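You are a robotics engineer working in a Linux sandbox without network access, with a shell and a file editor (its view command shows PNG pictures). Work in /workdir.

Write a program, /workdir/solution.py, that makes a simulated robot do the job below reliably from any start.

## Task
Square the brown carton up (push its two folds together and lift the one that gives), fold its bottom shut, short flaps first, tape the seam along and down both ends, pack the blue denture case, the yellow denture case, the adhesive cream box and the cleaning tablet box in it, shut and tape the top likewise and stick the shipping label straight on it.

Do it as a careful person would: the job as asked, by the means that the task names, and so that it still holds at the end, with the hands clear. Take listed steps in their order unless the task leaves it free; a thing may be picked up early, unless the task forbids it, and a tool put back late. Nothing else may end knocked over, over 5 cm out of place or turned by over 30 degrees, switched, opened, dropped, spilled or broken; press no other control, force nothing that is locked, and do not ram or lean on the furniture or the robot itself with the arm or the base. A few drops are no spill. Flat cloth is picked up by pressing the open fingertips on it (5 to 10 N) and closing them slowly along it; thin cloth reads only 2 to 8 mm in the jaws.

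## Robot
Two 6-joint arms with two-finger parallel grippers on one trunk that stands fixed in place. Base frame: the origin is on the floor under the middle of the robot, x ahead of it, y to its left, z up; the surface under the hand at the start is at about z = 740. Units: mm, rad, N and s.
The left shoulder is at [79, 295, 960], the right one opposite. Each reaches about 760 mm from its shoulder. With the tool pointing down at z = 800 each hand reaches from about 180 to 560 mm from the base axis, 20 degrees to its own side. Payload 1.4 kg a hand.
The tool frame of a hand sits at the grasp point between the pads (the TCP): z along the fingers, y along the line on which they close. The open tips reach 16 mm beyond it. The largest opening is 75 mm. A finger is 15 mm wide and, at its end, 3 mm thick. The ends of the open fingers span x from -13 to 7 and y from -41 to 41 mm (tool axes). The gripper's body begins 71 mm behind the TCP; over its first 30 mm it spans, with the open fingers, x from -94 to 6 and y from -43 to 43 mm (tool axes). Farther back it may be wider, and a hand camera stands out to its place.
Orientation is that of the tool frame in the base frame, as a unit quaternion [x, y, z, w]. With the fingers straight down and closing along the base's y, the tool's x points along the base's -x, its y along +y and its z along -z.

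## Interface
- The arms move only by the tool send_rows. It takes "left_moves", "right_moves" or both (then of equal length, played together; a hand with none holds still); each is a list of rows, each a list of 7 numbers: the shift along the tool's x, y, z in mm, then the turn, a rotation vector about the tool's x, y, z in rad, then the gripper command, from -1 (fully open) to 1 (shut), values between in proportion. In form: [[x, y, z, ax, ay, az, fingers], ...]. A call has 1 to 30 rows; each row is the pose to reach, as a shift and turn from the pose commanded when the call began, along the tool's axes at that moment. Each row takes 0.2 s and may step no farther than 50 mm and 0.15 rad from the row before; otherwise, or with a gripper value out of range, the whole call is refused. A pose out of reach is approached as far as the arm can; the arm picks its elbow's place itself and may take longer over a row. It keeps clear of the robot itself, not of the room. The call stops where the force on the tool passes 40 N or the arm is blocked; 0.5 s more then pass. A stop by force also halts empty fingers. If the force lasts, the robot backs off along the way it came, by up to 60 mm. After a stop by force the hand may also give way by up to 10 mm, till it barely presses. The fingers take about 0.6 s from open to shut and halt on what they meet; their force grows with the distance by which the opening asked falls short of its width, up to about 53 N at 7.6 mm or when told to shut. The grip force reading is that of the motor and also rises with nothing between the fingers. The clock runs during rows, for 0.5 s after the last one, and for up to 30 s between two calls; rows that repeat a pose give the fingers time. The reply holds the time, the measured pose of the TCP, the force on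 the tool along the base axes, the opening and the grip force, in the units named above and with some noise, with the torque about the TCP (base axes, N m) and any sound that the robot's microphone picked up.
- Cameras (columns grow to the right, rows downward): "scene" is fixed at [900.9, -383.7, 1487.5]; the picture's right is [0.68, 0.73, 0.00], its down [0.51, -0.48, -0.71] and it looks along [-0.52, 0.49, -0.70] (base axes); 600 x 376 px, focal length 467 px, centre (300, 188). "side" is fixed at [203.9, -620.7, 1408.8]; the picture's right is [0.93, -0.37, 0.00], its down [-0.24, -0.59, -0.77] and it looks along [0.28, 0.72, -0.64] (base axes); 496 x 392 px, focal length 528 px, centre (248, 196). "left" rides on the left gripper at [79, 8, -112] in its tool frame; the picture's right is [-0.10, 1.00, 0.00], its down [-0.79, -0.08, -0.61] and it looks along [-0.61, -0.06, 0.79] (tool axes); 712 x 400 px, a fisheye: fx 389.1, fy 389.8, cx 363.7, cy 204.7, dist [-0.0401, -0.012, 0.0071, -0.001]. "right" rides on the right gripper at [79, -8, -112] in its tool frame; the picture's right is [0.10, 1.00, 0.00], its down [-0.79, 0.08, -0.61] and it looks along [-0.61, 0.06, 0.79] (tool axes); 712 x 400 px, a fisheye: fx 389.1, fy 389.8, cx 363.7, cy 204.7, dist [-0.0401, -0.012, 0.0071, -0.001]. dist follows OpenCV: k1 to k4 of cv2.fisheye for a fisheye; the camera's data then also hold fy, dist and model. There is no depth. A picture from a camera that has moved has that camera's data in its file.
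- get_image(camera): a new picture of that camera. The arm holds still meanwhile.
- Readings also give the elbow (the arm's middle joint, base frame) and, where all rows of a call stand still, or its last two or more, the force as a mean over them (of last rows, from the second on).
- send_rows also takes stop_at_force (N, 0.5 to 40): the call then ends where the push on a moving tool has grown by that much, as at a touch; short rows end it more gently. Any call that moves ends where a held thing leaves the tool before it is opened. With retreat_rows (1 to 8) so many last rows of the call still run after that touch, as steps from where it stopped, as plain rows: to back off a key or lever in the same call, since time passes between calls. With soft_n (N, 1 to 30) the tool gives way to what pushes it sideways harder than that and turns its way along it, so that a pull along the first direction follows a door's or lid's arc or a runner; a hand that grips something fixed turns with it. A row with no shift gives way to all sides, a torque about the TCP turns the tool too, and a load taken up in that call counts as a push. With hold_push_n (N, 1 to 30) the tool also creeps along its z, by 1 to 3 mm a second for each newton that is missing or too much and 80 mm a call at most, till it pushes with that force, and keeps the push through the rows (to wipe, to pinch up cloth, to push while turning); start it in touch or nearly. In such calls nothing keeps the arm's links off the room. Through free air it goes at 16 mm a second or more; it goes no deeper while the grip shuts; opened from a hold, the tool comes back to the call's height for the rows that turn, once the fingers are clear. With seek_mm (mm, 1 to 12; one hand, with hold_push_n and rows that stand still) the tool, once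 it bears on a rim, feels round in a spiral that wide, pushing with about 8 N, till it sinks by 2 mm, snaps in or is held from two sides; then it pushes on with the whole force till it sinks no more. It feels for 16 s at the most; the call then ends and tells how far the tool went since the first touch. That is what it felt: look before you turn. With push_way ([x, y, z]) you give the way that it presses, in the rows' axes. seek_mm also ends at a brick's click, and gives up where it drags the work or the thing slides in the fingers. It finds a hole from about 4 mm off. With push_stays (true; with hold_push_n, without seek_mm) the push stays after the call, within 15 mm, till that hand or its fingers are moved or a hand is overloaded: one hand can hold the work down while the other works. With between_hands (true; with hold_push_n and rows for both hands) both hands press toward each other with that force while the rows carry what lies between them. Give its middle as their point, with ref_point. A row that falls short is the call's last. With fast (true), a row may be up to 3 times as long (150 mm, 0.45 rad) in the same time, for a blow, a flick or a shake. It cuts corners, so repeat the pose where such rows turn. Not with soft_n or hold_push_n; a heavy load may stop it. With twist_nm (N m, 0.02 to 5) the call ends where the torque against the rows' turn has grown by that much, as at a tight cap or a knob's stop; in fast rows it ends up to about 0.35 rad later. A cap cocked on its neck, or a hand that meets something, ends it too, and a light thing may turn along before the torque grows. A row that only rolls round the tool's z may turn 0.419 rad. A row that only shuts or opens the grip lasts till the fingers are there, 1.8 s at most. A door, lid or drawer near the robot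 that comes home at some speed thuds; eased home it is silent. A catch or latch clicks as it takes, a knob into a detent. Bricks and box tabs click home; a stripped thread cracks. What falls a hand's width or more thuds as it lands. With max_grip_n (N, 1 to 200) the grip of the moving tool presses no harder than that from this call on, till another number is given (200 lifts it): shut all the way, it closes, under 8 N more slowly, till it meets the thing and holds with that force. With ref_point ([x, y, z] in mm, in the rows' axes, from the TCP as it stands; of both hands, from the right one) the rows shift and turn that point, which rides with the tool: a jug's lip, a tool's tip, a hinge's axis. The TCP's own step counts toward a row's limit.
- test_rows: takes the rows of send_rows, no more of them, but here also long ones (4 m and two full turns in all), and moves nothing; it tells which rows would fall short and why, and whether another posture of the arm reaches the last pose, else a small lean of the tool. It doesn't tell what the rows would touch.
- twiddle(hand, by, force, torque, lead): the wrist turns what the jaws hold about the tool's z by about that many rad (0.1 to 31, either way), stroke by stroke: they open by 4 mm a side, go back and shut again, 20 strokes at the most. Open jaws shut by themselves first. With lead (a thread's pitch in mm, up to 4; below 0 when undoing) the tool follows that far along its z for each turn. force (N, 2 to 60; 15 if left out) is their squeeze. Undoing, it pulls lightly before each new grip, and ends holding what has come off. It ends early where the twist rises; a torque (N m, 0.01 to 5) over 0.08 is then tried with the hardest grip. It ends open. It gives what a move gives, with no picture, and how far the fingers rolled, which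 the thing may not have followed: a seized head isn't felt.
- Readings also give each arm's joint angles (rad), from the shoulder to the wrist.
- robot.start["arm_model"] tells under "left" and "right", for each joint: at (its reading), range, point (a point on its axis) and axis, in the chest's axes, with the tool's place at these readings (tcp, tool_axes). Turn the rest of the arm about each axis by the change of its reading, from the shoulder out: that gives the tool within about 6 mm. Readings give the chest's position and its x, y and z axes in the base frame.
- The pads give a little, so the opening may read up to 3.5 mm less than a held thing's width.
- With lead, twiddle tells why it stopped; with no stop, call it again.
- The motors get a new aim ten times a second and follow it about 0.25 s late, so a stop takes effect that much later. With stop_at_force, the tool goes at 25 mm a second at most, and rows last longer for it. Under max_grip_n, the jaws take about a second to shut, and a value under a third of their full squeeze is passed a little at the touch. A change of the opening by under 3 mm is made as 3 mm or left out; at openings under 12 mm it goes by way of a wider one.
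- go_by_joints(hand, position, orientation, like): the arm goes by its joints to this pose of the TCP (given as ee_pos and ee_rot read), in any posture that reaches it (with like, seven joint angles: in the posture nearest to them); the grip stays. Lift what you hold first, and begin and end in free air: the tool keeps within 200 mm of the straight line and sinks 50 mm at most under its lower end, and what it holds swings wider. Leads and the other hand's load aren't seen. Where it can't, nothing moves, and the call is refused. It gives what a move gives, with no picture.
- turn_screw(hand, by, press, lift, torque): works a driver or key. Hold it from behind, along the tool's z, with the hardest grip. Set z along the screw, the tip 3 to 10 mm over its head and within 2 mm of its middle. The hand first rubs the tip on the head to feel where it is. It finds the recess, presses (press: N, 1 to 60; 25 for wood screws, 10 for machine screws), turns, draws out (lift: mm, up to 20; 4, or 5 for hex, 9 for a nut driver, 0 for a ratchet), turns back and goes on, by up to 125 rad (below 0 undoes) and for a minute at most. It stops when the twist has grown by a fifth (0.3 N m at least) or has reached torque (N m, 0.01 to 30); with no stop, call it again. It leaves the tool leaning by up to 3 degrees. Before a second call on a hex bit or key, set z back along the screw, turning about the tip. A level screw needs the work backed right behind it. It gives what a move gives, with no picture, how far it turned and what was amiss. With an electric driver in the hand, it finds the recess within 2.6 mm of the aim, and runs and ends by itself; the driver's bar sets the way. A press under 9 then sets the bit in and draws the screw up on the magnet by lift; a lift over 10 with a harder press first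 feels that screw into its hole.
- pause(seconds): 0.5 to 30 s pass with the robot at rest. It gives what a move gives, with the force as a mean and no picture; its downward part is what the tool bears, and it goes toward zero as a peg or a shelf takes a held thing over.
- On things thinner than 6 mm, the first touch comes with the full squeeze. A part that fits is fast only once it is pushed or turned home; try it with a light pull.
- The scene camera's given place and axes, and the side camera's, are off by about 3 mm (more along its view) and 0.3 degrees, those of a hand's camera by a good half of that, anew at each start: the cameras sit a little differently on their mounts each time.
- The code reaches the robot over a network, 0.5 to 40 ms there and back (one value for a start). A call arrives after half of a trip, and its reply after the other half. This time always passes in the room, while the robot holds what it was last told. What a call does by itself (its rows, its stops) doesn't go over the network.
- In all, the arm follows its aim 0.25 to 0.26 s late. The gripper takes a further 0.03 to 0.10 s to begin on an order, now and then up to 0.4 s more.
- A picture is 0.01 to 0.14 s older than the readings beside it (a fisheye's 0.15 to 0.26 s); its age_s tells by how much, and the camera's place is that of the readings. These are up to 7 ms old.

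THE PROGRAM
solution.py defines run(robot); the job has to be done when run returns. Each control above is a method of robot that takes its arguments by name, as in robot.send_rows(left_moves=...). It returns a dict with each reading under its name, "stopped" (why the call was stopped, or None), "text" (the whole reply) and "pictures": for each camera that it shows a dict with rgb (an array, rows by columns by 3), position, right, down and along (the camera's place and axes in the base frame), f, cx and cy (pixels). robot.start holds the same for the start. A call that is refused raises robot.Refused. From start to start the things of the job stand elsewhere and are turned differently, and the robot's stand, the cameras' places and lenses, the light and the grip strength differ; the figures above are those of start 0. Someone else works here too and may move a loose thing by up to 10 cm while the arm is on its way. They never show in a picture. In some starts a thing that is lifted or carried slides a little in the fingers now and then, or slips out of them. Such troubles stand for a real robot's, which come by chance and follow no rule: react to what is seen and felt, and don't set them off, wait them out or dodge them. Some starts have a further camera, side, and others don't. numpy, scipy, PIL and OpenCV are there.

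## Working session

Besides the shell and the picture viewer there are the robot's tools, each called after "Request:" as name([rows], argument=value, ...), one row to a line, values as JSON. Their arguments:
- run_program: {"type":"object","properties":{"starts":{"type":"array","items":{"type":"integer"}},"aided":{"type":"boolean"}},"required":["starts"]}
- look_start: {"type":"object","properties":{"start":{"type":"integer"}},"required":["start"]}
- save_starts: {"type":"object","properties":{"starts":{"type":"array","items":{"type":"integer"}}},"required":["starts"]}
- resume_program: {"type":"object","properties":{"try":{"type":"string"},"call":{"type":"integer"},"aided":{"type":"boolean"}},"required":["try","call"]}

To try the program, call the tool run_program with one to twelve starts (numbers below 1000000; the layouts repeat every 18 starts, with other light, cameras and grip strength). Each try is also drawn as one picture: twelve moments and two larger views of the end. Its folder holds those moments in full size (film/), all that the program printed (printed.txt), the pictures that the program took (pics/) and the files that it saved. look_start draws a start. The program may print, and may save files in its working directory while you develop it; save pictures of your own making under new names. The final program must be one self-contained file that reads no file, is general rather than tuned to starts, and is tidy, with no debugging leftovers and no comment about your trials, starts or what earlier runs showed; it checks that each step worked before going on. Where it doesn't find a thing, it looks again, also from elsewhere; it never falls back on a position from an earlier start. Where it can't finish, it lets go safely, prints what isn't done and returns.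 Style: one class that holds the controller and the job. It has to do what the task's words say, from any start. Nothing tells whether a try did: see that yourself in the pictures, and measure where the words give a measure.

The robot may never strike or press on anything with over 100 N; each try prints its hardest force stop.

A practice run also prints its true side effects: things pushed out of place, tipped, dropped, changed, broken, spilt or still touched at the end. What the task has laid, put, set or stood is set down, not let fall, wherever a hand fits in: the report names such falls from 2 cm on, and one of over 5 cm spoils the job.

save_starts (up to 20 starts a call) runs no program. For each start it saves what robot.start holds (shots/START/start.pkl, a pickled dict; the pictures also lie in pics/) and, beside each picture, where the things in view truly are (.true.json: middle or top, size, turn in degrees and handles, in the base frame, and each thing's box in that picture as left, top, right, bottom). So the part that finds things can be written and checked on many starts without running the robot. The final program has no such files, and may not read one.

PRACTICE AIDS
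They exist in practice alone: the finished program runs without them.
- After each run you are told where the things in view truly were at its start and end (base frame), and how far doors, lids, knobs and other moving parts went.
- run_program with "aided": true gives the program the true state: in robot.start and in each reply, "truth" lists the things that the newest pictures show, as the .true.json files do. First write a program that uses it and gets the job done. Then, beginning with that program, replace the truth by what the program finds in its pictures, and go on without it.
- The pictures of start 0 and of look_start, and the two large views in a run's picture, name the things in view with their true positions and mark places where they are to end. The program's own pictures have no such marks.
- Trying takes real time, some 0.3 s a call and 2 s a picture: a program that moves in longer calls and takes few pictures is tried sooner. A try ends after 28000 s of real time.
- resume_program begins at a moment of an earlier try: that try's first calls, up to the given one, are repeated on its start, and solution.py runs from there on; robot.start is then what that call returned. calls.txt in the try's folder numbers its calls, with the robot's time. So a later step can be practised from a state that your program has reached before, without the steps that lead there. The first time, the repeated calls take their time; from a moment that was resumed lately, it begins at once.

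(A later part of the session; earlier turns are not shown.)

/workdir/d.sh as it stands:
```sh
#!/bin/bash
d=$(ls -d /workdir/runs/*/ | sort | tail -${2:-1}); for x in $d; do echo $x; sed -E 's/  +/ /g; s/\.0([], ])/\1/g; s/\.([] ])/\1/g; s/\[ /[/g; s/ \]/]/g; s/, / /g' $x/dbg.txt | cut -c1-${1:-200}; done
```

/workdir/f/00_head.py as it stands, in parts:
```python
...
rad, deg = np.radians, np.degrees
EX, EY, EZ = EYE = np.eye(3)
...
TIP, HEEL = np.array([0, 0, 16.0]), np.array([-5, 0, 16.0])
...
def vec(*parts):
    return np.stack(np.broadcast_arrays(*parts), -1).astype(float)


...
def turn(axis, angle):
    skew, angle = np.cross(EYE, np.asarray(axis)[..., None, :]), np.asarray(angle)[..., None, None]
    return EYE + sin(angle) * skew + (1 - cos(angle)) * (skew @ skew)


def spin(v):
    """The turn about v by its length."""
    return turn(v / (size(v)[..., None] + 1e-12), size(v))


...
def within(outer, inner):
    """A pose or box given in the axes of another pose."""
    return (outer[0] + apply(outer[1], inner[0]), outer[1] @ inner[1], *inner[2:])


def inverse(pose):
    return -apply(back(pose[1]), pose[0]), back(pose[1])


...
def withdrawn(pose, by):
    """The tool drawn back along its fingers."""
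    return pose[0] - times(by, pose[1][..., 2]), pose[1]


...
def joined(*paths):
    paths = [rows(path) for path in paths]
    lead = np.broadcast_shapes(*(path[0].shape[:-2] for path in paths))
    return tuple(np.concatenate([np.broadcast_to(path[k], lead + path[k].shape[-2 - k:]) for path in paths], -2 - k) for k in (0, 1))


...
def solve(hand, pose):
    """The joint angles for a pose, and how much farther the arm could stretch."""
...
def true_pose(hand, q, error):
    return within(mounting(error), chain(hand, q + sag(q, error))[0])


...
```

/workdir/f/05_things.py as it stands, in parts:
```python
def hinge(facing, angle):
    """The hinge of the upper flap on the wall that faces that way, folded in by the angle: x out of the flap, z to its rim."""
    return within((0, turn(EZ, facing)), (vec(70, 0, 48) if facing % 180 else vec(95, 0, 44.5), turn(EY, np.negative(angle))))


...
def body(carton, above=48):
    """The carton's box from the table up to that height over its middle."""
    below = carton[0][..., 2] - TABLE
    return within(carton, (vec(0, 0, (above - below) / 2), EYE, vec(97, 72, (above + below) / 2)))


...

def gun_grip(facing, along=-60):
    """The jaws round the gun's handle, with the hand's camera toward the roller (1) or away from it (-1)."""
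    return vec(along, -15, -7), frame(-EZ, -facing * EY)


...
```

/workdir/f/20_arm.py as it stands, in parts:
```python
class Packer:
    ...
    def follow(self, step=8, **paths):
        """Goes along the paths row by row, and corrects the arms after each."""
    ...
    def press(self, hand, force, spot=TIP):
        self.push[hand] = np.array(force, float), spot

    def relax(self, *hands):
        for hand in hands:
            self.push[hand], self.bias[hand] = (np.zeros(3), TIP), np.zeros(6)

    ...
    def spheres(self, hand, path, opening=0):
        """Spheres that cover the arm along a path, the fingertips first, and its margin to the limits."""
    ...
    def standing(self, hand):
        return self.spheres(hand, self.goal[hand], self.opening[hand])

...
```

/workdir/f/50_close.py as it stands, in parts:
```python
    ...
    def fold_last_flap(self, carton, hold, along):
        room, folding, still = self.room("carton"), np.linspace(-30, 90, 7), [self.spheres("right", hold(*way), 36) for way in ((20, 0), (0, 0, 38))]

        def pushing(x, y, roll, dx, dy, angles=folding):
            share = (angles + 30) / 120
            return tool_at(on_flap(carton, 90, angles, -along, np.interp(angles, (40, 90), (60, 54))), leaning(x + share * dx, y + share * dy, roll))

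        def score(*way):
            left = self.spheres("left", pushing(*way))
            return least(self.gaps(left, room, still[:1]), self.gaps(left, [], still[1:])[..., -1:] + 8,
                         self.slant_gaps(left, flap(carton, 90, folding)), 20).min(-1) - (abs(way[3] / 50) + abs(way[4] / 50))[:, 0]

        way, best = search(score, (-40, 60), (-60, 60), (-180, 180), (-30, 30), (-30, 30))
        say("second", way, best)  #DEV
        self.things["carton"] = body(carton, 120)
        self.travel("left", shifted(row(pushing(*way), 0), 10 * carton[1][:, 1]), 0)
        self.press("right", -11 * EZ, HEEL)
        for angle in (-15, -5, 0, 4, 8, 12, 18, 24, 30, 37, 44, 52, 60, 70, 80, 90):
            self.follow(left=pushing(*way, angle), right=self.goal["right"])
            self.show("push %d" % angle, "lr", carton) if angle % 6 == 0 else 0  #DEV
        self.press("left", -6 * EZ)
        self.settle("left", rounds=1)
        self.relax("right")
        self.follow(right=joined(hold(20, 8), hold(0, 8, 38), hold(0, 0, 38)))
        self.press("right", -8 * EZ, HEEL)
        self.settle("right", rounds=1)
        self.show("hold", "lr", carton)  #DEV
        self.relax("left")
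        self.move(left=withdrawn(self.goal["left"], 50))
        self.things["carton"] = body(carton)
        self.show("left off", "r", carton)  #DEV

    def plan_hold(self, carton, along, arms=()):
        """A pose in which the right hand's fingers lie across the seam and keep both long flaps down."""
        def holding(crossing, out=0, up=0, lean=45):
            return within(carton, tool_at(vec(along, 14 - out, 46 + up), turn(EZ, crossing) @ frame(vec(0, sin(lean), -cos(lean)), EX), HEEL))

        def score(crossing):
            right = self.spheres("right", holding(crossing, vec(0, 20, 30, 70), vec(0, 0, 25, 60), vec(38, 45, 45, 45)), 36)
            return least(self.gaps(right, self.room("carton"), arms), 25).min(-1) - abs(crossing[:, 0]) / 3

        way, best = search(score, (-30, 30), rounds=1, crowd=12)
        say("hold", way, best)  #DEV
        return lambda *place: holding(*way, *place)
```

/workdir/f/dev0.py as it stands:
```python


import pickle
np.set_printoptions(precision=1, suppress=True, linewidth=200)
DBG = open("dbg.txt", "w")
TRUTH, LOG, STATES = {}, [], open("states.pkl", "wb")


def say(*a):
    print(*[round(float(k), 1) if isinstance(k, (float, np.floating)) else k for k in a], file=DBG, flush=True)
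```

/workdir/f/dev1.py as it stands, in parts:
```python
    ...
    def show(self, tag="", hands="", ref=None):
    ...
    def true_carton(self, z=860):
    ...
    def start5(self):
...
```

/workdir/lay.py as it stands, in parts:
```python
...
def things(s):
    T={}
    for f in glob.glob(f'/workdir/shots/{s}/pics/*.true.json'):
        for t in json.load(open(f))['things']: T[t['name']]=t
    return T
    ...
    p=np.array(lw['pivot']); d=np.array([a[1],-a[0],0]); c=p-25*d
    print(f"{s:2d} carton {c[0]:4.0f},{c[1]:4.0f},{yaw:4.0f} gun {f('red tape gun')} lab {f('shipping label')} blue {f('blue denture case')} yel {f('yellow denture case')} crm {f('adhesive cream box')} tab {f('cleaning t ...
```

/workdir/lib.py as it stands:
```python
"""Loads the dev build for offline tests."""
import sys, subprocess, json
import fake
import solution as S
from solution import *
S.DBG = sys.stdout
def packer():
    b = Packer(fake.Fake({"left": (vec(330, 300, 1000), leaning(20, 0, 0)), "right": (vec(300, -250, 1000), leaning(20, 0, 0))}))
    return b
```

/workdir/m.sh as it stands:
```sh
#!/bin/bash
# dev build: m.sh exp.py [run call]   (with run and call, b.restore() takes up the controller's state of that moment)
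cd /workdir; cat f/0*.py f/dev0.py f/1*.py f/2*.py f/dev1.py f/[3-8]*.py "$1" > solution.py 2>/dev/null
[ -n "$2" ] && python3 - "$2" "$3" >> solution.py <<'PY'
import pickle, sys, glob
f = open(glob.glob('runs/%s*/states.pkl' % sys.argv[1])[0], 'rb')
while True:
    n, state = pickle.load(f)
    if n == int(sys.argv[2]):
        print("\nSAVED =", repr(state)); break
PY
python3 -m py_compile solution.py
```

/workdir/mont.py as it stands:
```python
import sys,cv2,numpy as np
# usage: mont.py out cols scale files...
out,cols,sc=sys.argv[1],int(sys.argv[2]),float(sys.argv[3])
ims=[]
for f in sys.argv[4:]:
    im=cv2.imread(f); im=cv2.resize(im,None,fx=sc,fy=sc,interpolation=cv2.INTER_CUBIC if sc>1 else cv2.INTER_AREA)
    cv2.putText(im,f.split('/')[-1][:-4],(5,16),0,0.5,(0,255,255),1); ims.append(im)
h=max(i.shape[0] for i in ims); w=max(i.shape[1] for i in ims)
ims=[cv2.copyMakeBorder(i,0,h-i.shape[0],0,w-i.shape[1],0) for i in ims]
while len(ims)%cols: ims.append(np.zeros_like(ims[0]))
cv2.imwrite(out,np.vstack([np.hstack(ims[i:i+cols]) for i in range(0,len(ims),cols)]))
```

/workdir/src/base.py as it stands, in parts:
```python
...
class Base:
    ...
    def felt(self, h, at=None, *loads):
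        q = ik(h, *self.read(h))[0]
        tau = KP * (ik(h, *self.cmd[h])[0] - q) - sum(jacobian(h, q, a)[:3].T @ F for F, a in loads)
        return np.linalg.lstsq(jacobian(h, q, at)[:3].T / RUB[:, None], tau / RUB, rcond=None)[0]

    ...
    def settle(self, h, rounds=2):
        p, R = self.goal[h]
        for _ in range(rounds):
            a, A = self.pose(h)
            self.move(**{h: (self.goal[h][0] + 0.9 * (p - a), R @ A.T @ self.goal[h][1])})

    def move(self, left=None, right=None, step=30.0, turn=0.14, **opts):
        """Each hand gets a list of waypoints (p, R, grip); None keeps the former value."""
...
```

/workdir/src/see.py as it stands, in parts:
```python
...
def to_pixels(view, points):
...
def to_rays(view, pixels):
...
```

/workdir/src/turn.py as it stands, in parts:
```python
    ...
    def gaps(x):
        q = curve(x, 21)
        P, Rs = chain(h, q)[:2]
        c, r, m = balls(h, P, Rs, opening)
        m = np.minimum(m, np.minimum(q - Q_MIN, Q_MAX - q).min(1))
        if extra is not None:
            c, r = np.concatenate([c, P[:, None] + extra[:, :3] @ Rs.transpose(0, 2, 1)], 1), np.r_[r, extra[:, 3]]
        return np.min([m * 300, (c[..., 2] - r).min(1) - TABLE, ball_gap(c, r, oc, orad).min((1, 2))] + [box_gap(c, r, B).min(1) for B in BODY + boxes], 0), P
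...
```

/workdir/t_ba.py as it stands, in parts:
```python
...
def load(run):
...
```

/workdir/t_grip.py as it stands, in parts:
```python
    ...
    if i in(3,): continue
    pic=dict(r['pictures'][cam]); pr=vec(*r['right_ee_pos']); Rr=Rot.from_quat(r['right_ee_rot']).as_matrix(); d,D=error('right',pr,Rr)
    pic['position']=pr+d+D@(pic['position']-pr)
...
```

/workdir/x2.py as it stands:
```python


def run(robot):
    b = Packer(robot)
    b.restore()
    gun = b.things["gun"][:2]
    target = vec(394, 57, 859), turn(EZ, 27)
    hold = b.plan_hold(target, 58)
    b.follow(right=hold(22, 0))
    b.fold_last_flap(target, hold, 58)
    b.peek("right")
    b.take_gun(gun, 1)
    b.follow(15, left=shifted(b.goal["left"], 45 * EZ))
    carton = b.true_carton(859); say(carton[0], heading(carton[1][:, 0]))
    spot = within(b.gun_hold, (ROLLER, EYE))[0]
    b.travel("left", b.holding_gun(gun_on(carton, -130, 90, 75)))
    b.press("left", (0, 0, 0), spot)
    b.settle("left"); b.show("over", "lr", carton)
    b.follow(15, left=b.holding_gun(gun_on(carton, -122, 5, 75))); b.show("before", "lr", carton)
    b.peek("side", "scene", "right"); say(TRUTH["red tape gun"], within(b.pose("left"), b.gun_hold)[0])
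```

View /workdir/v/m.png

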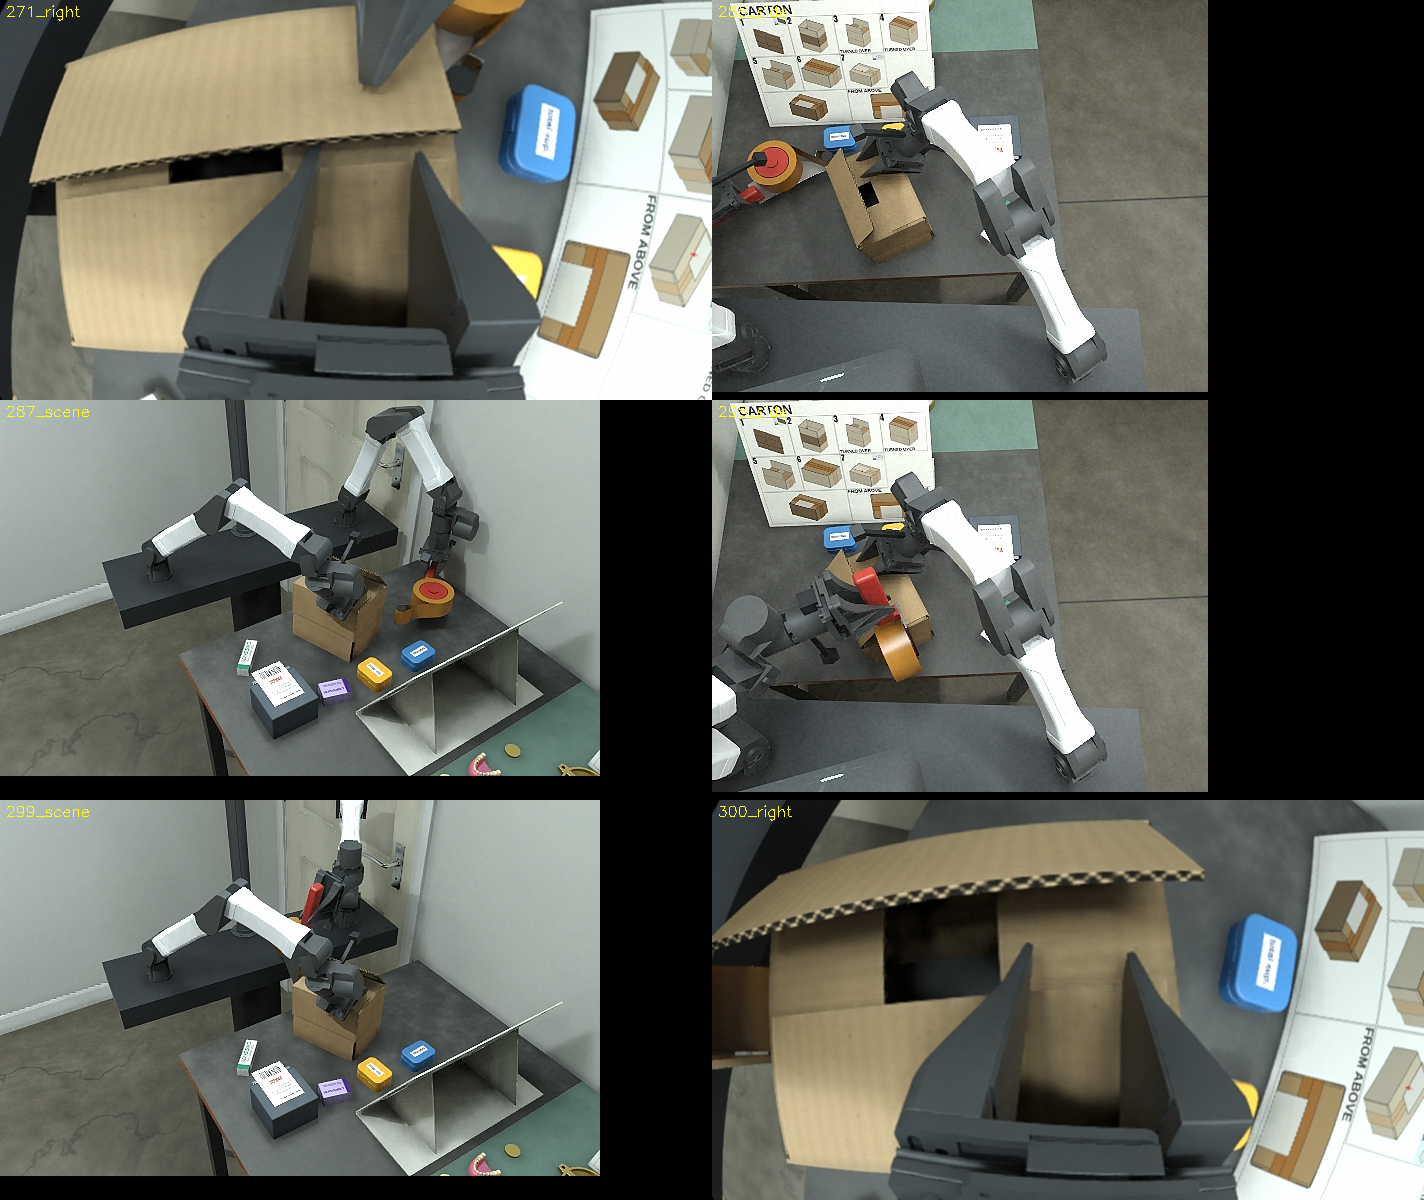

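```bash
cd /workdir && cat src/see.py; cat runs/045_start5/pics/300_right.json
```

```text
def sag(q):
    """How far the wrist gives under the hand's weight, for rows of joint angles."""
    lean, swing = q[:, 1:4].sum(1), q[:, 4] - np.pi / 2
    give = np.zeros_like(q)
    give[:, 3], give[:, 4] = np.sin(lean) * (0.95 + 0.62 * np.cos(swing)), 0.62 * np.sin(swing) * np.cos(lean)
    return rad(0.6) * give


def to_pixels(view, points):
    d = (points - view["eye"]) @ view["axes"]
    r = np.hypot(d[..., 0], d[..., 1]) + 1e-9
    if view["dist"] is None:
        scale = 1 / np.maximum(d[..., 2], 1e-6)
    else:
        t = np.minimum(np.arctan2(r, d[..., 2]), 1.5)
        scale = t * np.polyval([*view["dist"][::-1], 1], t * t) / r
    return view["centre"] + view["focal"] * d[..., :2] * scale[..., None]


def to_rays(view, pixels):
    d = (pixels - view["centre"]) / view["focal"]
    r = np.linalg.norm(d, axis=-1, keepdims=True) + 1e-9
    t = np.arctan(r) if view["dist"] is None else r
    for _ in range(0 if view["dist"] is None else 6):
        t = r / np.polyval([*view["dist"][::-1], 1], t * t)
    return np.concatenate([d / r * np.sin(t), np.cos(t)], -1) @ view["axes"].T


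def to_level(view, pixels, z):
    d = to_rays(view, pixels)
    return view["eye"] + d * (z - view["eye"][2]) / np.minimum(d[..., 2:], -1e-3)


def sample(image, pixels, outside=0.0):
    return ndimage.map_coordinates(image, [pixels[..., 1], pixels[..., 0]], order=1, cval=outside)


def entry(eye, rays, box):
    """How far along each ray the box begins; infinite where the ray misses it."""
    middle, axes, half = box
    o, d = (eye - middle) @ axes, rays @ axes + 1e-12
    a, b = (-half - o) / d, (half - o) / d
    near, far = np.minimum(a, b).max(-1), np.maximum(a, b).min(-1)
    return np.where((near < far) & (near > 0), near, np.inf)


def depth(eye, rays, boxes):
    return np.min([np.full(rays.shape[:-1], np.inf)] + [entry(eye, rays, box) for box in boxes], 0)


def edge_points(boxes, spacing):
    """Points along the boxes' edges: the box's number, the place in it and the edge's direction."""
    out = []
    for i, (_, _, half) in enumerate(boxes):
        for k in np.flatnonzero(half > spacing):
            n = int(2 * half[k] / spacing)
            for signs in ((0, 1, 1), (0, 1, -1), (0, -1, 1), (0, -1, -1)):
                places = np.roll(signs, k) * half + np.outer(np.linspace(-1, 1, n + 2)[1:-1], np.eye(3)[k] * half[k])
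                out.append(np.column_stack([np.full(n, i), places, np.tile(np.eye(3)[k], (n, 1))]))
    return np.vstack(out)


def placed(boxes, marks):
    i = marks[:, 0].astype(int)
    return np.array([b[0] for b in boxes])[i] + np.einsum("nij,nj->ni", np.array([b[1] for b in boxes])[i], marks[:, 1:4])


def outline(view, colour, boxes, reach, spacing=6, blockers=()):
    """Points on the boxes' outline, with the pixel at which the colour ends near each and the outward direction there."""
    marks = edge_points(boxes, spacing)
    points = placed(boxes, marks)
    px = to_pixels(view, points)
    t = to_pixels(view, placed(boxes, marks[:, :4] + np.pad(marks[:, 4:], ((0, 0), (1, 0))))) - px
    n = t[:, ::-1] * (1, -1) / (np.linalg.norm(t, axis=1, keepdims=True) + 1e-9)
    hit = [np.isfinite(depth(view["eye"], to_rays(view, px + n * s), boxes)) for s in (-0.2, 0.2, -3, 3)]
    n *= np.where(hit[0], 1, -1)[:, None]
    ok = (hit[0] != hit[1]) & (hit[2] == hit[0]) & (hit[3] == hit[1]) & (sample(view["open"], px) > 0.99)
    ok &= depth(view["eye"], to_rays(view, px), blockers) > np.linalg.norm(points - view["eye"], axis=1) - 3
    marks, px, n = marks[ok], px[ok], n[ok]
    steps = np.arange(-reach - 3, reach + 3.1, 0.5)
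    line = px[:, None] + steps[:, None] * n[:, None]
    mask, level = tint(view, colour)
    inside, value = sample(mask, line), sample(level, line)
    fall = (value[:, 4:-8] - value[:, 8:-4]) * (inside[:, :-12] > 0.5) * (inside[:, 12:] < 0.5) * (sample(view["open"], line)[:, 12:] > 0.99)
    fall = np.pad(fall, ((0, 0), (1, 1)))
    k, rows = np.clip((fall / (1 + (np.linspace(-1, 1, fall.shape[1])) ** 2)).argmax(1), 1, fall.shape[1] - 2), np.arange(len(px))
    a, b, c = fall[rows, k - 1], fall[rows, k], fall[rows, k + 1]
    shift = -reach + 0.5 * (k - 1 + np.clip(0.5 * (a - c) / np.minimum(a - 2 * b + c, -1e-6), -1, 1))
    found = b > 3
    return marks[found], (px + n * shift[:, None])[found], n[found], len(px)


def tint(view, colour):
    """Where the picture has that colour, and a level that falls at its rim."""
    if colour not in view:
        r, g, b = np.moveaxis(cv2.GaussianBlur(view["rgb"].astype(np.float32), (0, 0), 0.7) / view["cast"], -1, 0)
        top = np.maximum(np.maximum(r, g), b) + 4
        hue = deg(np.arctan2(np.sqrt(3) * (g - b), 2 * r - g - b))
        full = 1 - (np.minimum(np.minimum(r, g), b) + 4) / top
        low, high, least, most, bright, weights = COLOURS[colour]
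        mask = ((hue - low) % 360 < high - low) & (full > least) & (full < most) & (top > bright) & (view["open"] > 0)
        view[colour] = mask.astype(np.float32), weights[0] * r + weights[1] * g + weights[2] * b
    return view[colour]


COLOURS = {"brown": (22, 48, 0.22, 0.68, 35, (1, 0, -1))}


def misses(view, boxes, found):
    marks, px, n = found[:3]
    return ((to_pixels(view, placed(boxes, marks)) - px) * n).sum(1)


def improve(residual, x):
    """One Gauss-Newton step."""
    r = residual(x)
    J = np.column_stack([(residual(x + 1e-4 * e) - r) * 1e4 for e in np.eye(len(x))])
    return x - np.linalg.lstsq(J, r, rcond=None)[0]


def flat_carton(x):
    """The panels of the flat carton; x: its middle and yaw."""
    G = rot(EZ, x[2])
    parts = [(70, 1.8, 0, 118, 95), (-70, 10.9, 0, 118, 95), (95, 8, -2, 48, 70), (95, 8, -2, 114.5, 64), (-95, 4, -2, 48, 70), (-95, 4, -2, 114.5, 64)]
    return [(vec(x[0], x[1], TABLE + z) + G[:, 1] * v, G @ rot(EX, tilt), vec(a, b, 1.75)) for v, z, tilt, a, b in parts]


def matches(views):
    """Pairs of rays, in their cameras' axes, that seem to show the same spot."""
    sift, seen, rows = cv2.SIFT_create(1200, contrastThreshold=0.02), [], []
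    for i, view in enumerate(views):
        keys, d = sift.detectAndCompute(cv2.cvtColor(view["rgb"], cv2.COLOR_RGB2GRAY), view["open"].astype(np.uint8))
        d, rays = np.sqrt(d / d.sum(1, keepdims=True)), to_rays(view, np.array([k.pt for k in keys]) - 0.25) @ view["axes"]
        for j, (e, others) in enumerate(seen):
            S = d @ e.T
            best, two = S.argmax(1), np.partition(S, -2, 1)[:, -2:]
            ok = (S.argmax(0)[best] == np.arange(len(d))) & (1 - two[:, 1] < 0.64 * (1 - two[:, 0]))
            rows.append(np.column_stack([np.full((ok.sum(), 3), (i, j, ok.sum())), rays[ok], others[best[ok]]]))
        seen.append((d, rays))
    return np.vstack(rows)


def aim(views, errors):
    """Gives the hand views their true places; errors: for each hand six joint offsets and the camera's shift and turn."""
    for hand, e in zip(HANDS, errors):
        own = [v for v in views if v["hand"] == hand]
        if own:
            q = np.array([v["q"] for v in own])
            turn = Rot.from_rotvec(rad(e[9:])).as_matrix()
            for v, p, R in zip(own, *chain(hand, q + rad(e[:6]) + sag(q))[:2]):
                v["eye"], v["axes"] = p + R @ (v["mount"][0] + e[6:9]), R @ turn @ v["mount"][1]


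def crossing(views, pairs):
    """By how many pixels the paired rays miss each other, and whether they meet at a likely place."""
    eye, axes = np.array([v["eye"] for v in views]), np.array([v["axes"] for v in views])
    i, j = pairs[:, :2].T.astype(int)
    a, b, base = np.einsum("nij,nj->ni", axes[i], pairs[:, 3:6]), np.einsum("nij,nj->ni", axes[j], pairs[:, 6:]), eye[j] - eye[i]
    n = np.cross(a, b)
    size = (n * n).sum(1) + 1e-9
    far = np.array([(np.cross(base, d) * n).sum(1) / size for d in (b, a)])
    return 390 * (n * base).sum(1) / np.sqrt(size) / (np.hypot(*far) + 1e-9), (far > 80).all(0) & (far < 1200).all(0) & (size > 0.01)


def calibrate(views, locate):
    """The arms' errors and the flat carton's pose that fit the hand pictures best."""
    pairs = matches(views)
    usual, spread = np.tile([0, 0.3, 0, 1.5] + [0] * 8, 2), np.tile([1.2, 0.6, 0.6, 2.2, 1.5, 1.5] + [1.7] * 3 + [0.17] * 3, 2)
    x = np.r_[usual, 0, 0, 0]
    for step, scale in enumerate((25, 15, 9, 5, 3, 2, 4, 3, 2, 1.2, 1, 1)):
        aim(views, x[:24].reshape(2, 12))
        if step == 6:
            x[24:] = locate(views)
        miss, likely = crossing(views, pairs)
        weight = likely / (1 + (miss / scale) ** 2) / np.sqrt(1 + pairs[:, 2] / 15)
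        found = [(v, outline(v, "brown", flat_carton(x[24:]), round(4 * scale), 10)) for v in views] if step >= 6 else []
        trust = [0.6 / (1 + (misses(v, flat_carton(x[24:]), f) / scale / 1.5) ** 2) for v, f in found]

        def residual(y):
            aim(views, y[:24].reshape(2, 12))
            boxes = flat_carton(y[24:])
            parts = [crossing(views, pairs)[0] * weight] + [misses(v, boxes, f) * w for (v, f), w in zip(found, trust)]
            return np.r_[np.concatenate(parts) / scale, (y[:24] - usual) / spread]
        x = improve(residual, x)
    aim(views, x[:24].reshape(2, 12))
    return x[:24].reshape(2, 12), x[24:], np.concatenate([misses(v, flat_carton(x[24:]), f) for v, f in found])


def make_view(picture, hand=None, pose=None, opening=0):
    rgb = np.asarray(picture["rgb"])
    view = dict(rgb=rgb, hand=hand, eye=vec(*picture["position"]), axes=np.column_stack([picture[k] for k in ("right", "down", "along")]),
                focal=vec(picture["f"], picture.get("fy", picture["f"])), centre=vec(picture["cx"], picture["cy"]), dist=picture.get("dist"),
                open=np.ones(rgb.shape[:2], np.float32), cast=np.ones(3, np.float32))
    if hand:
        p, R = pose
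        view.update(q=ik(hand, p, R)[0], mount=(R.T @ (view["eye"] - p), R.T @ view["axes"]))
        for side in (-1, 1):
            for part in ([(x, side * (opening / 2 + y), z) for x, z, thick in FINGER_RIM for y in (-1, thick)], [(x, y, z) for x in (-97, 8) for y in np.linspace(-50, 50, 9) for z in (-60, -88)]):
                hull = cv2.convexHull(to_pixels(view, p + np.array(part) @ R.T).astype(np.int32))
                cv2.fillConvexPoly(view["open"], hull, 0)
        view["open"] = cv2.erode(view["open"], np.ones((13, 13)))
    return view


FINGER_RIM = [(7, 16, 3), (-5, 16, 3), (7, -5, 8), (7, -28, 17), (7, -45, 29), (7, -62, 29), (-55, -42, 28), (-97, -56, 28)]
{"position": [409.1, 102.3, 1060.1], "right": [0.9027, 0.4153, 0.1126], "down": [0.4237, -0.9035, -0.0646], "along": [0.0749, 0.106, -0.9915], "f": 389.1, "cx": 363.7, "cy": 204.7, "fy": 389.8, "dist": [-0.0401, -0.012, 0.0071, -0.001], "model": "fisheye", "age_s": 0.169}
```

```bash
cd /workdir && cat > t_pnp.py <<'EOF'
from lib import *
import pickle
from scipy.optimize import least_squares
from PIL import Image
def state(run, call):
    import glob
    f = open(glob.glob('runs/%s*/states.pkl' % run)[0], 'rb')
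    while True:
        n, s = pickle.load(f)
        if n == call: return pickle.loads(s)
im = np.array(Image.open('runs/045_start5/pics/300_right.png').convert('RGB'))
Image.fromarray(cv2.resize(im[:, :560], None, fx=2.5, fy=2.5, interpolation=cv2.INTER_CUBIC)).save('v/a.png')
EOF
python3 t_pnp.py
```

```text
(no output)
```

View /workdir/v/a.png

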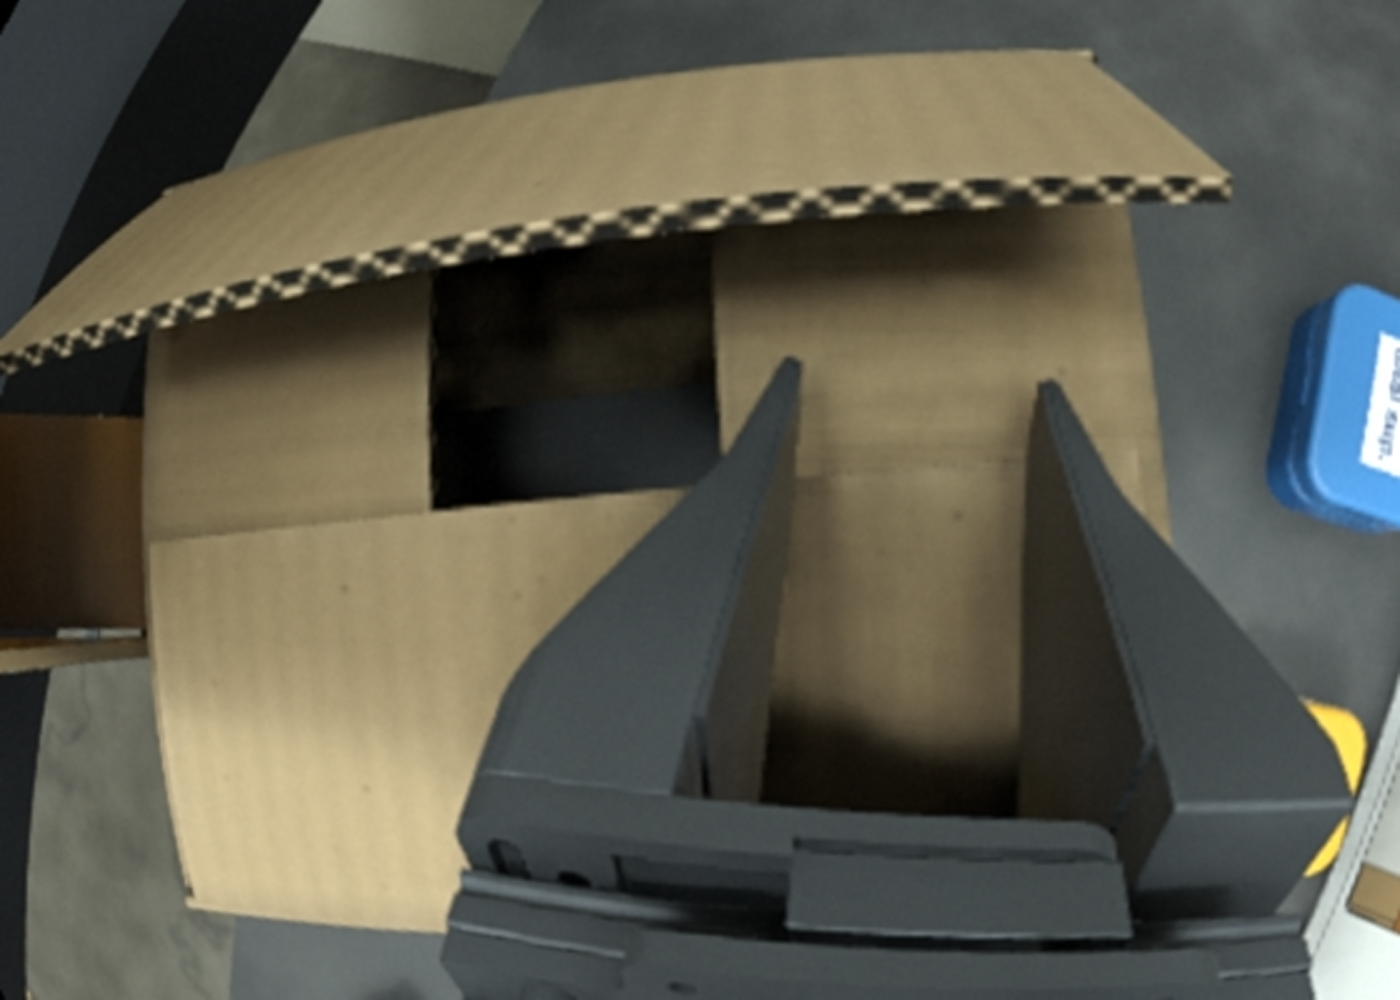

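```bash
cd /workdir && cat >> t_pnp.py <<'EOF'
src = open('src/see.py').read()
exec(src[src.index('def to_pixels'):src.index('def sample')])
J = json.load(open('runs/045_start5/pics/300_right.json'))
view = dict(eye=vec(*J['position']), axes=np.column_stack([J[k] for k in ("right", "down", "along")]), focal=vec(J['f'], J['fy']), centre=vec(J['cx'], J['cy']), dist=J['dist'])
s0 = pickle.load(open('shots/5/start.pkl', 'rb')); P = s0['pictures']['right']
tool0 = vec(*s0['right_ee_pos']), Rotation.from_quat(s0['right_ee_rot']).as_matrix()
mount = within(inverse(tool0), (vec(*P['position']), np.column_stack([P[k] for k in ("right", "down", "along")])))
print('mount', mount[0])
px = (np.array([(150, 541), (188, 905), (433, 510), (1138, 450), (1092, 52), (166, 190)]) + 0.5) / 2.5 - 0.5
pts = np.array([(-95, 0, 49.75), (-95, -71, 49), (-25, 0, 48), (95, 0, 49.75), (95, 71, 49), (-95, 71, 49)])
def res(x):
    v = dict(view, eye=x[:3], axes=spin(x[3:]) @ turn(EZ, -29) @ view['axes'])
    return (to_pixels(v, pts) - px).ravel()
r = least_squares(res, [30, 0, 200, 0, 0, 0]); print(r.x, r.fun)
cam = r.x[:3], spin(r.x[3:]) @ turn(EZ, -29) @ view['axes']
b = packer(); b.start5(); e = b.error['right']
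m2 = mount[0] + e[11:14], mount[1]
tool = within(cam, inverse(m2)); print('pnp heel', within(tool, (HEEL, EYE))[0], 'z', tool[1][:, 2].round(3) * 100, 'y', tool[1][:, 1] * 100)
read = within((view['eye'], view['axes']), inverse(mount))
q = solve('right', read)[0]; print(q)
mod = within(inverse((vec(376, 89, 858), turn(EZ, 29))), true_pose('right', q, e)); print('model heel', within(mod, (HEEL, EYE))[0], mod[1][:, 2] * 100, mod[1][:, 1] * 100)
v = dict(view, eye=m2[0], axes=m2[1])
for y, pp in ((18, [(1040, 381), (1033, 410), (1027, 460), (1022, 520), (1020, 650), (1018, 815), (1090, 570), (1145, 735), (1170, 803)]), (-18, [(800, 362), (797, 420), (793, 500), (780, 650), (762, 800), (750, 560), (705, 715)])):
    d = to_rays(v, (np.array(pp) + .5) / 2.5 - .5)
    print((v['eye'] + d * ((y - v['eye'][1]) / d[:, 1:2]))[:, ::2].tolist().__repr__()[:0], (v['eye'] + d * ((y - v['eye'][1]) / d[:, 1:2]))[:, ::2].round().tolist())
EOF
python3 t_pnp.py
```

```text
mount [  78.8   -7.7 -111.9]
[ 44.  -14.1 201.   -0.7   2.5  -0.9] [-3.7 -0.4  1.9 -4.7 -0.8 -0.3  4.1 -1.8 -0.7  3.4 -1.7  3.8]
pnp heel [56.7  6.5 51.3] z [ 10.9  64.5 -75.6] y [ 98.7 -16.2   0.3]
[ 35.4  50.9  61.1  52.7  50.4 109.4]
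model heel [54.7  7.8 43.6] [  9.8  64.7 -75.6] [ 98.7 -15.9  -0.9]
 [[6.0, 13.0], [0.0, 14.0], [-7.0, 11.0], [-15.0, 6.0], [-26.0, -12.0], [-37.0, -34.0], [9.0, -33.0], [14.0, -60.0], [16.0, -69.0]]
 [[3.0, 17.0], [-6.0, 16.0], [-20.0, 13.0], [-35.0, -6.0], [-36.0, -35.0], [14.0, -41.0], [22.0, -68.0]]
```

```bash
cd /workdir
python3 - <<'EOF'
s = open('f/50_close.py').read()
s = s.replace('''        self.press("right", -11 * EZ, HEEL)
        for angle in (-15, -5, 0, 4, 8, 12, 18, 24, 30, 37, 44, 52, 60, 70, 80, 90):
            self.follow(left=pushing(*way, angle), right=self.goal["right"])''', '''        for angle in (-15, -5, 0, 4, 8, 12, 18, 24, 30, 37, 44, 52, 60, 66, 72, 80, 90):
            self.press("right", -np.interp(angle, (44, 60), (11, 6)) * EZ, HEEL)
            self.follow(left=pushing(*way, angle), right=hold(np.interp(angle, (44, 66), (24, 42))))''')
s = s.replace("joined(hold(20, 8), hold(0, 8, 38), hold(0, 0, 38))", "joined(hold(30, 10, 38), hold(-2, 10, 38), hold(-2, 0, 38))")
open('f/50_close.py','w').write(s)
EOF
./m.sh x2.py 043 197
```

```text
(no output)
```

Request:
resume_program(try="043_start5", call=197, aided=true)

```text
start 5: the program ran to its end; ended at 377 s after 69 calls; force stops 0; side effects: pk carton back bottom is still touched; pk gun is still touched; picture: runs/046_start5/film.png
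truly, at the start (base frame, mm): blue denture case middle [568.0, 219.0, 758.0], turned -82.0 degrees; brown carton inside top [348.0, 178.0, 813.0], turned -86.0 degrees; yellow denture case middle [569.0, 84.0, 758.0], turned 11.0 degrees; adhesive cream box middle [366.0, -171.0, 752.0], turned 144.0 degrees; cleaning tablet box middle [573.0, -31.0, 757.0], turned -102.0 degrees; shipping label middle [530.0, -160.0, 815.0], turned -86.0 degrees; brown carton left bottom flap middle [308.0, 200.0, 748.0], turned to 0.0 degrees (shut 90.0, open 0.0); brown carton left wall middle [388.0, 206.0, 748.0], turned to 2.0 degrees (shut 90.0, open 0.0); brown carton front bottom flap middle [306.0, 175.0, 742.0], turned to 0.0 degrees (shut 90.0, open 0.0); brown carton left top flap middle [468.0, 211.0, 748.0], turned to 0.0 degrees (shut 90.0, open 0.0); brown carton front top flap middle [474.0, 187.0, 742.0], turned to 0.0 degrees (shut 90.0, open 0.0); brown carton back bottom flap middle [316.0, 35.0, 751.0], turned to 0.0 degrees (shut 90.0, open 0.0); brown carton back wall middle [400.0, 41.0, 751.0], turned to 178.0 degrees (shut 90.0, open 0.0); red tape gun middle [418.0, 395.0, 769.0], turned 9.0 degrees; brown carton right bottom flap middle [322.0, 10.0, 744.0], turned to -0.0 degrees (shut 90.0, open 0.0); brown carton right wall middle [402.0, 16.0, 744.0], turned to 2.0 degrees (shut 90.0, open 0.0)
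truly, at the end (base frame, mm): brown carton middle [338.0, 156.0, 855.0], turned -151.0 degrees; blue denture case middle [568.0, 218.0, 758.0], turned -82.0 degrees; brown carton inside top [372.0, 94.0, 899.0], turned -151.0 degrees; yellow denture case middle [569.0, 84.0, 758.0], turned 11.0 degrees; adhesive cream box middle [366.0, -171.0, 752.0], turned 144.0 degrees; cleaning tablet box middle [573.0, -31.0, 757.0], turned -102.0 degrees; shipping label middle [530.0, -160.0, 815.0], turned -86.0 degrees; brown carton left bottom flap middle [423.0, 124.0, 901.0], turned to 90.0 degrees (shut 90.0, open 0.0); brown carton back bottom flap middle [386.0, 60.0, 906.0], turned to 90.4 degrees (shut 90.0, open 0.0); brown carton front bottom flap middle [349.0, 136.0, 930.0], turned to 42.8 degrees (shut 90.0, open 0.0); brown carton left wall middle [455.0, 139.0, 857.0], turned to 88.0 degrees (shut 90.0, open 0.0); red tape gun middle [266.0, 8.0, 1016.0], turned -91.0 degrees; brown carton back wall middle [404.0, 28.0, 859.0], turned to 92.0 degrees (shut 90.0, open 0.0); brown carton right bottom flap middle [317.0, 62.0, 901.0], turned to 90.0 degrees (shut 90.0, open 0.0); brown carton left top flap middle [455.0, 137.0, 777.0], turned to 1.4 degrees (shut 90.0, open 0.0); brown carton right wall middle [286.0, 45.0, 857.0], turned to 88.0 degrees (shut 90.0, open 0.0)
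truly, parts that move: brown carton left bottom flap turns from 90 (shut) to 0 (open) degrees: 0 at the start, 0 to 96.6 on the way, 90 at the end; brown carton left wall turns from 90 (shut) to 0 (open) degrees: 2 at the start, 2 to 90.1 on the way, 88 at the end; brown carton front bottom flap turns from 90 (shut) to 0 (open) degrees: 0 at the start, -1.3 to 75.1 on the way, 42.8 at the end; brown carton left top flap turns from 90 (shut) to 0 (open) degrees: 0 at the start, -0.7 to 1.4 on the way, 1.4 at the end; brown carton front top flap turns from 90 (shut) to 0 (open) degrees: 0 at the start, -6.3 to 18.5 on the way, 18.5 at the end; brown carton back bottom flap turns from 90 (shut) to 0 (open) degrees: 0 at the start, 0 to 90.8 on the way, 90.4 at the end; brown carton back wall turns from 90 (shut) to 0 (open) degrees: 178 at the start, 89.9 to 178 on the way, 92 at the end; brown carton right bottom flap turns from 90 (shut) to 0 (open) degrees: -0 at the start, -0 to 96.3 on the way, 90 at the end
```

```bash
cd /workdir && ./d.sh 230 | tail -13; python3 mont.py v/m.png 2 1.0 $(ls -t runs/046_start5/pics/*.png | sort | tail -3 | grep -v scene)
```

```text
213 push 30 bbf=90 btf=12 Fbf=21 lbf=90 lw=90 rbf=90 [400 47 900] -152 t90 |l [59 40.8 104.4] e [1 -1.8 2.9] 0.7 F [0 -2.4 -0.8] |r [57.9 -13.1 42.9] e [-0.1 -3.1 -3.1] 0.6 F [3.2 3.1 -16]
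219 push 60 bbf=90 btf=12 Fbf=52 lbf=90 lw=90 rbf=90 [400 48 900] -152 t90 |l [59.9 17 86.7] e [1.9 -4.6 7.3] 1.8 F [-0.3 1.3 -5.6] |r [59.1 -13.2 43] e [1.1 9.9 -3] 0.8 F [0.7 -1 -6.9]
220 push 66 bbf=90 btf=17 Fbf=55 lbf=90 lw=90 rbf=90 [403 41 899] -152 t91 |l [58.9 15.2 78.4] e [0.9 -4 4.5] 1.3 F [-0.3 2.4 -5.7] |r [59 -21.3 42] e [1 6.7 -4] 1.3 F [-0.2 -2.5 -6.4]
221 push 72 bbf=90 btf=19 Fbf=56 lbf=90 lw=90 rbf=90 [405 37 899] -152 t91 |l [57.9 12.7 75.4] e [-0.1 -4.8 7.2] 1.7 F [-0.1 3 -6.6] |r [59.1 -25.6 42] e [1.1 2.4 -4] 0.8 F [-0.5 -2.9 -6.4]
224 push 90 bbf=90 btf=19 Fbf=74 Ftf=-6 lbf=90 lw=90 rbf=90 [405 37 899] -152 t91 |l [53.4 15.1 60.6] e [-4.6 -0.9 9.6] 1.8 F [1.8 0.1 -10.7] |r [59.2 -26 42.1] e [1.2 2 -3.9] 0.8 F [-0.8 -3.9 -4.5]
236 hold bbf=90 Fbf=75 lbf=96 lw=90 rbf=96 [391 65 900] -152 t89 |l [60.1 21.3 65.9] e [2.1 5.3 14.9] 1.9 F [2.6 -7.8 -20] |r [59.2 8.2 44.1] e [1.2 -7.8 -1.9] 0.8 F [1.9 11 -9.5]
237 left off bbf=90 Fbf=62 lbf=95 lw=90 rbf=94 [385 77 900] -152 t87 |r [58.9 21 44.5] e [0.9 5 -1.5] 0.9 F [0.4 7.3 -7.3]
gun width 21.9
[371.1 96.6 859] 26.0
travel left -17 [2 19 40 45 40 35 31]
257 over bbf=90 Fbf=42 lbf=90 lw=88 rbf=90 [372 94 899] -151 t89 |l [-131.7 0.4 87.8] e [-1.7 0.4 -2.2] 0.2 F [0.8 1.7 -1.2] |r [50.7 4.8 41.7] e [-10.2 33.4 -4.3] 4.4 F [-0.5 -0.1 -3.8]
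263 before bbf=90 Fbf=42 lbf=90 lw=88 rbf=90 [372 94 899] -151 t89 |l [-122 -0 4] e [-0 -0 -1] 0.2 F [0.5 3 1.1] |r [50.7 4.8 41.7] e [-10.2 33.4 -4.3] 4.4 F [-0.5 -0.1 -3.8]
{'name': 'red tape gun' 'centre': [266 8 1016] 'size': [307 125 58] 'yaw': -91 'tilt': 116 'foot_top_z': [855 1177] 'handles': [[282 63 1092]]} [253.7 38.8 1012.3]
```

View /workdir/v/m.png

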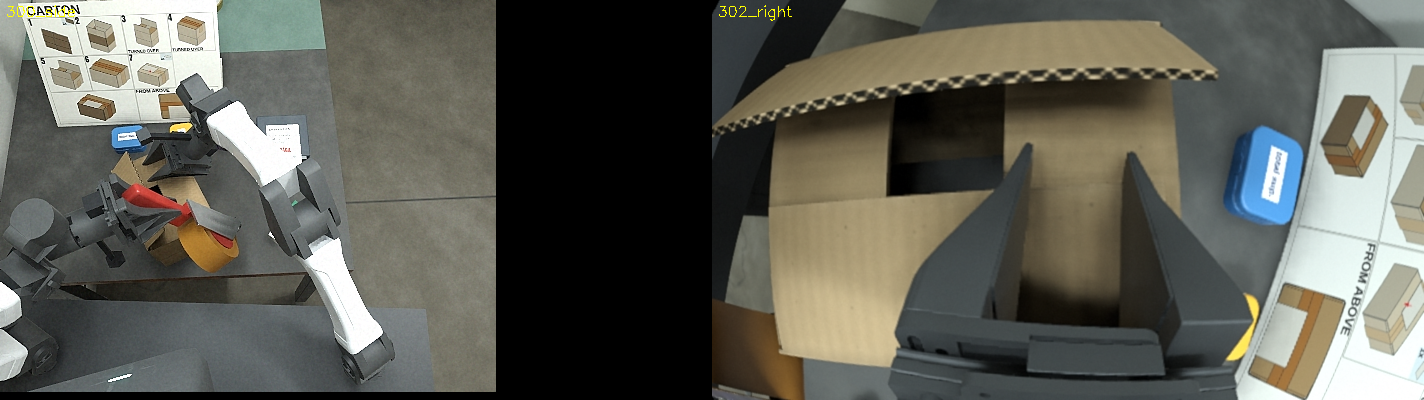

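```bash
cd /workdir
python3 - <<'EOF'
s = open('f/50_close.py').read()
i, j = s.index("        for angle in (-15, -5, 0, 4"), s.index("    def plan_hold")
s = s[:i] + '''        self.press("right", -11 * EZ, HEEL)
        for angle in (-15, -5, 0, 4, 8, 12, 18, 24, 30, 37, 44, 52, 60, 68):
            self.follow(left=pushing(*way, angle), right=self.goal["right"])
            self.show("push %d" % angle, "lr", carton) if angle in (30, 68) else 0  #DEV
        self.relax("left", "right")
        self.move(left=pushing(*way, vec(50, 30, 0)), right=hold(30, 10))
        self.move(left=withdrawn(self.goal["left"], 50), right=hold(30, 65, 38))
        self.show("creased", "r", carton)  #DEV
        carton = self.true_carton(carton[0][2])
        hold = self.plan_hold(carton, along)
        self.opening["right"] = 14
        self.move(right=hold(-22, 65, 38))
        self.follow(right=hold(vec(-22, -8, -2), vec(45, 20, 0), 38))
        self.press("right", -10 * EZ, HEEL)
        self.settle("right", rounds=2)
        self.things["carton"] = body(carton)
        self.show("hold", "r", carton)  #DEV

''' + s[j:]
s = s.replace("np.linspace(-30, 90, 7), [self.spheres(\"right\", hold(*way), 36) for way in ((20, 0), (0, 0, 38))]", "np.linspace(-30, 70, 6), [self.standing(\"right\")]")
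s = s.replace("self.gaps(left, room, still[:1]), self.gaps(left, [], still[1:])[..., -1:] + 8,\n                         ", "self.gaps(left, room, still), ")
s = s.replace("np.interp(angles, (40, 90), (60, 54))", "60").replace("(angles + 30) / 120", "(angles + 30) / 100")
open('f/50_close.py','w').write(s)
s = open('f/05_things.py').read()
s = s.replace("def gun_grip(facing, along=-60):", "def gun_grip(facing):").replace("vec(along, -15, -7)", "vec(-52 + 8 * facing, -15, -7)")
open('f/05_things.py','w').write(s)
EOF
./m.sh x2.py 043 197
```

```text
(no output)
```

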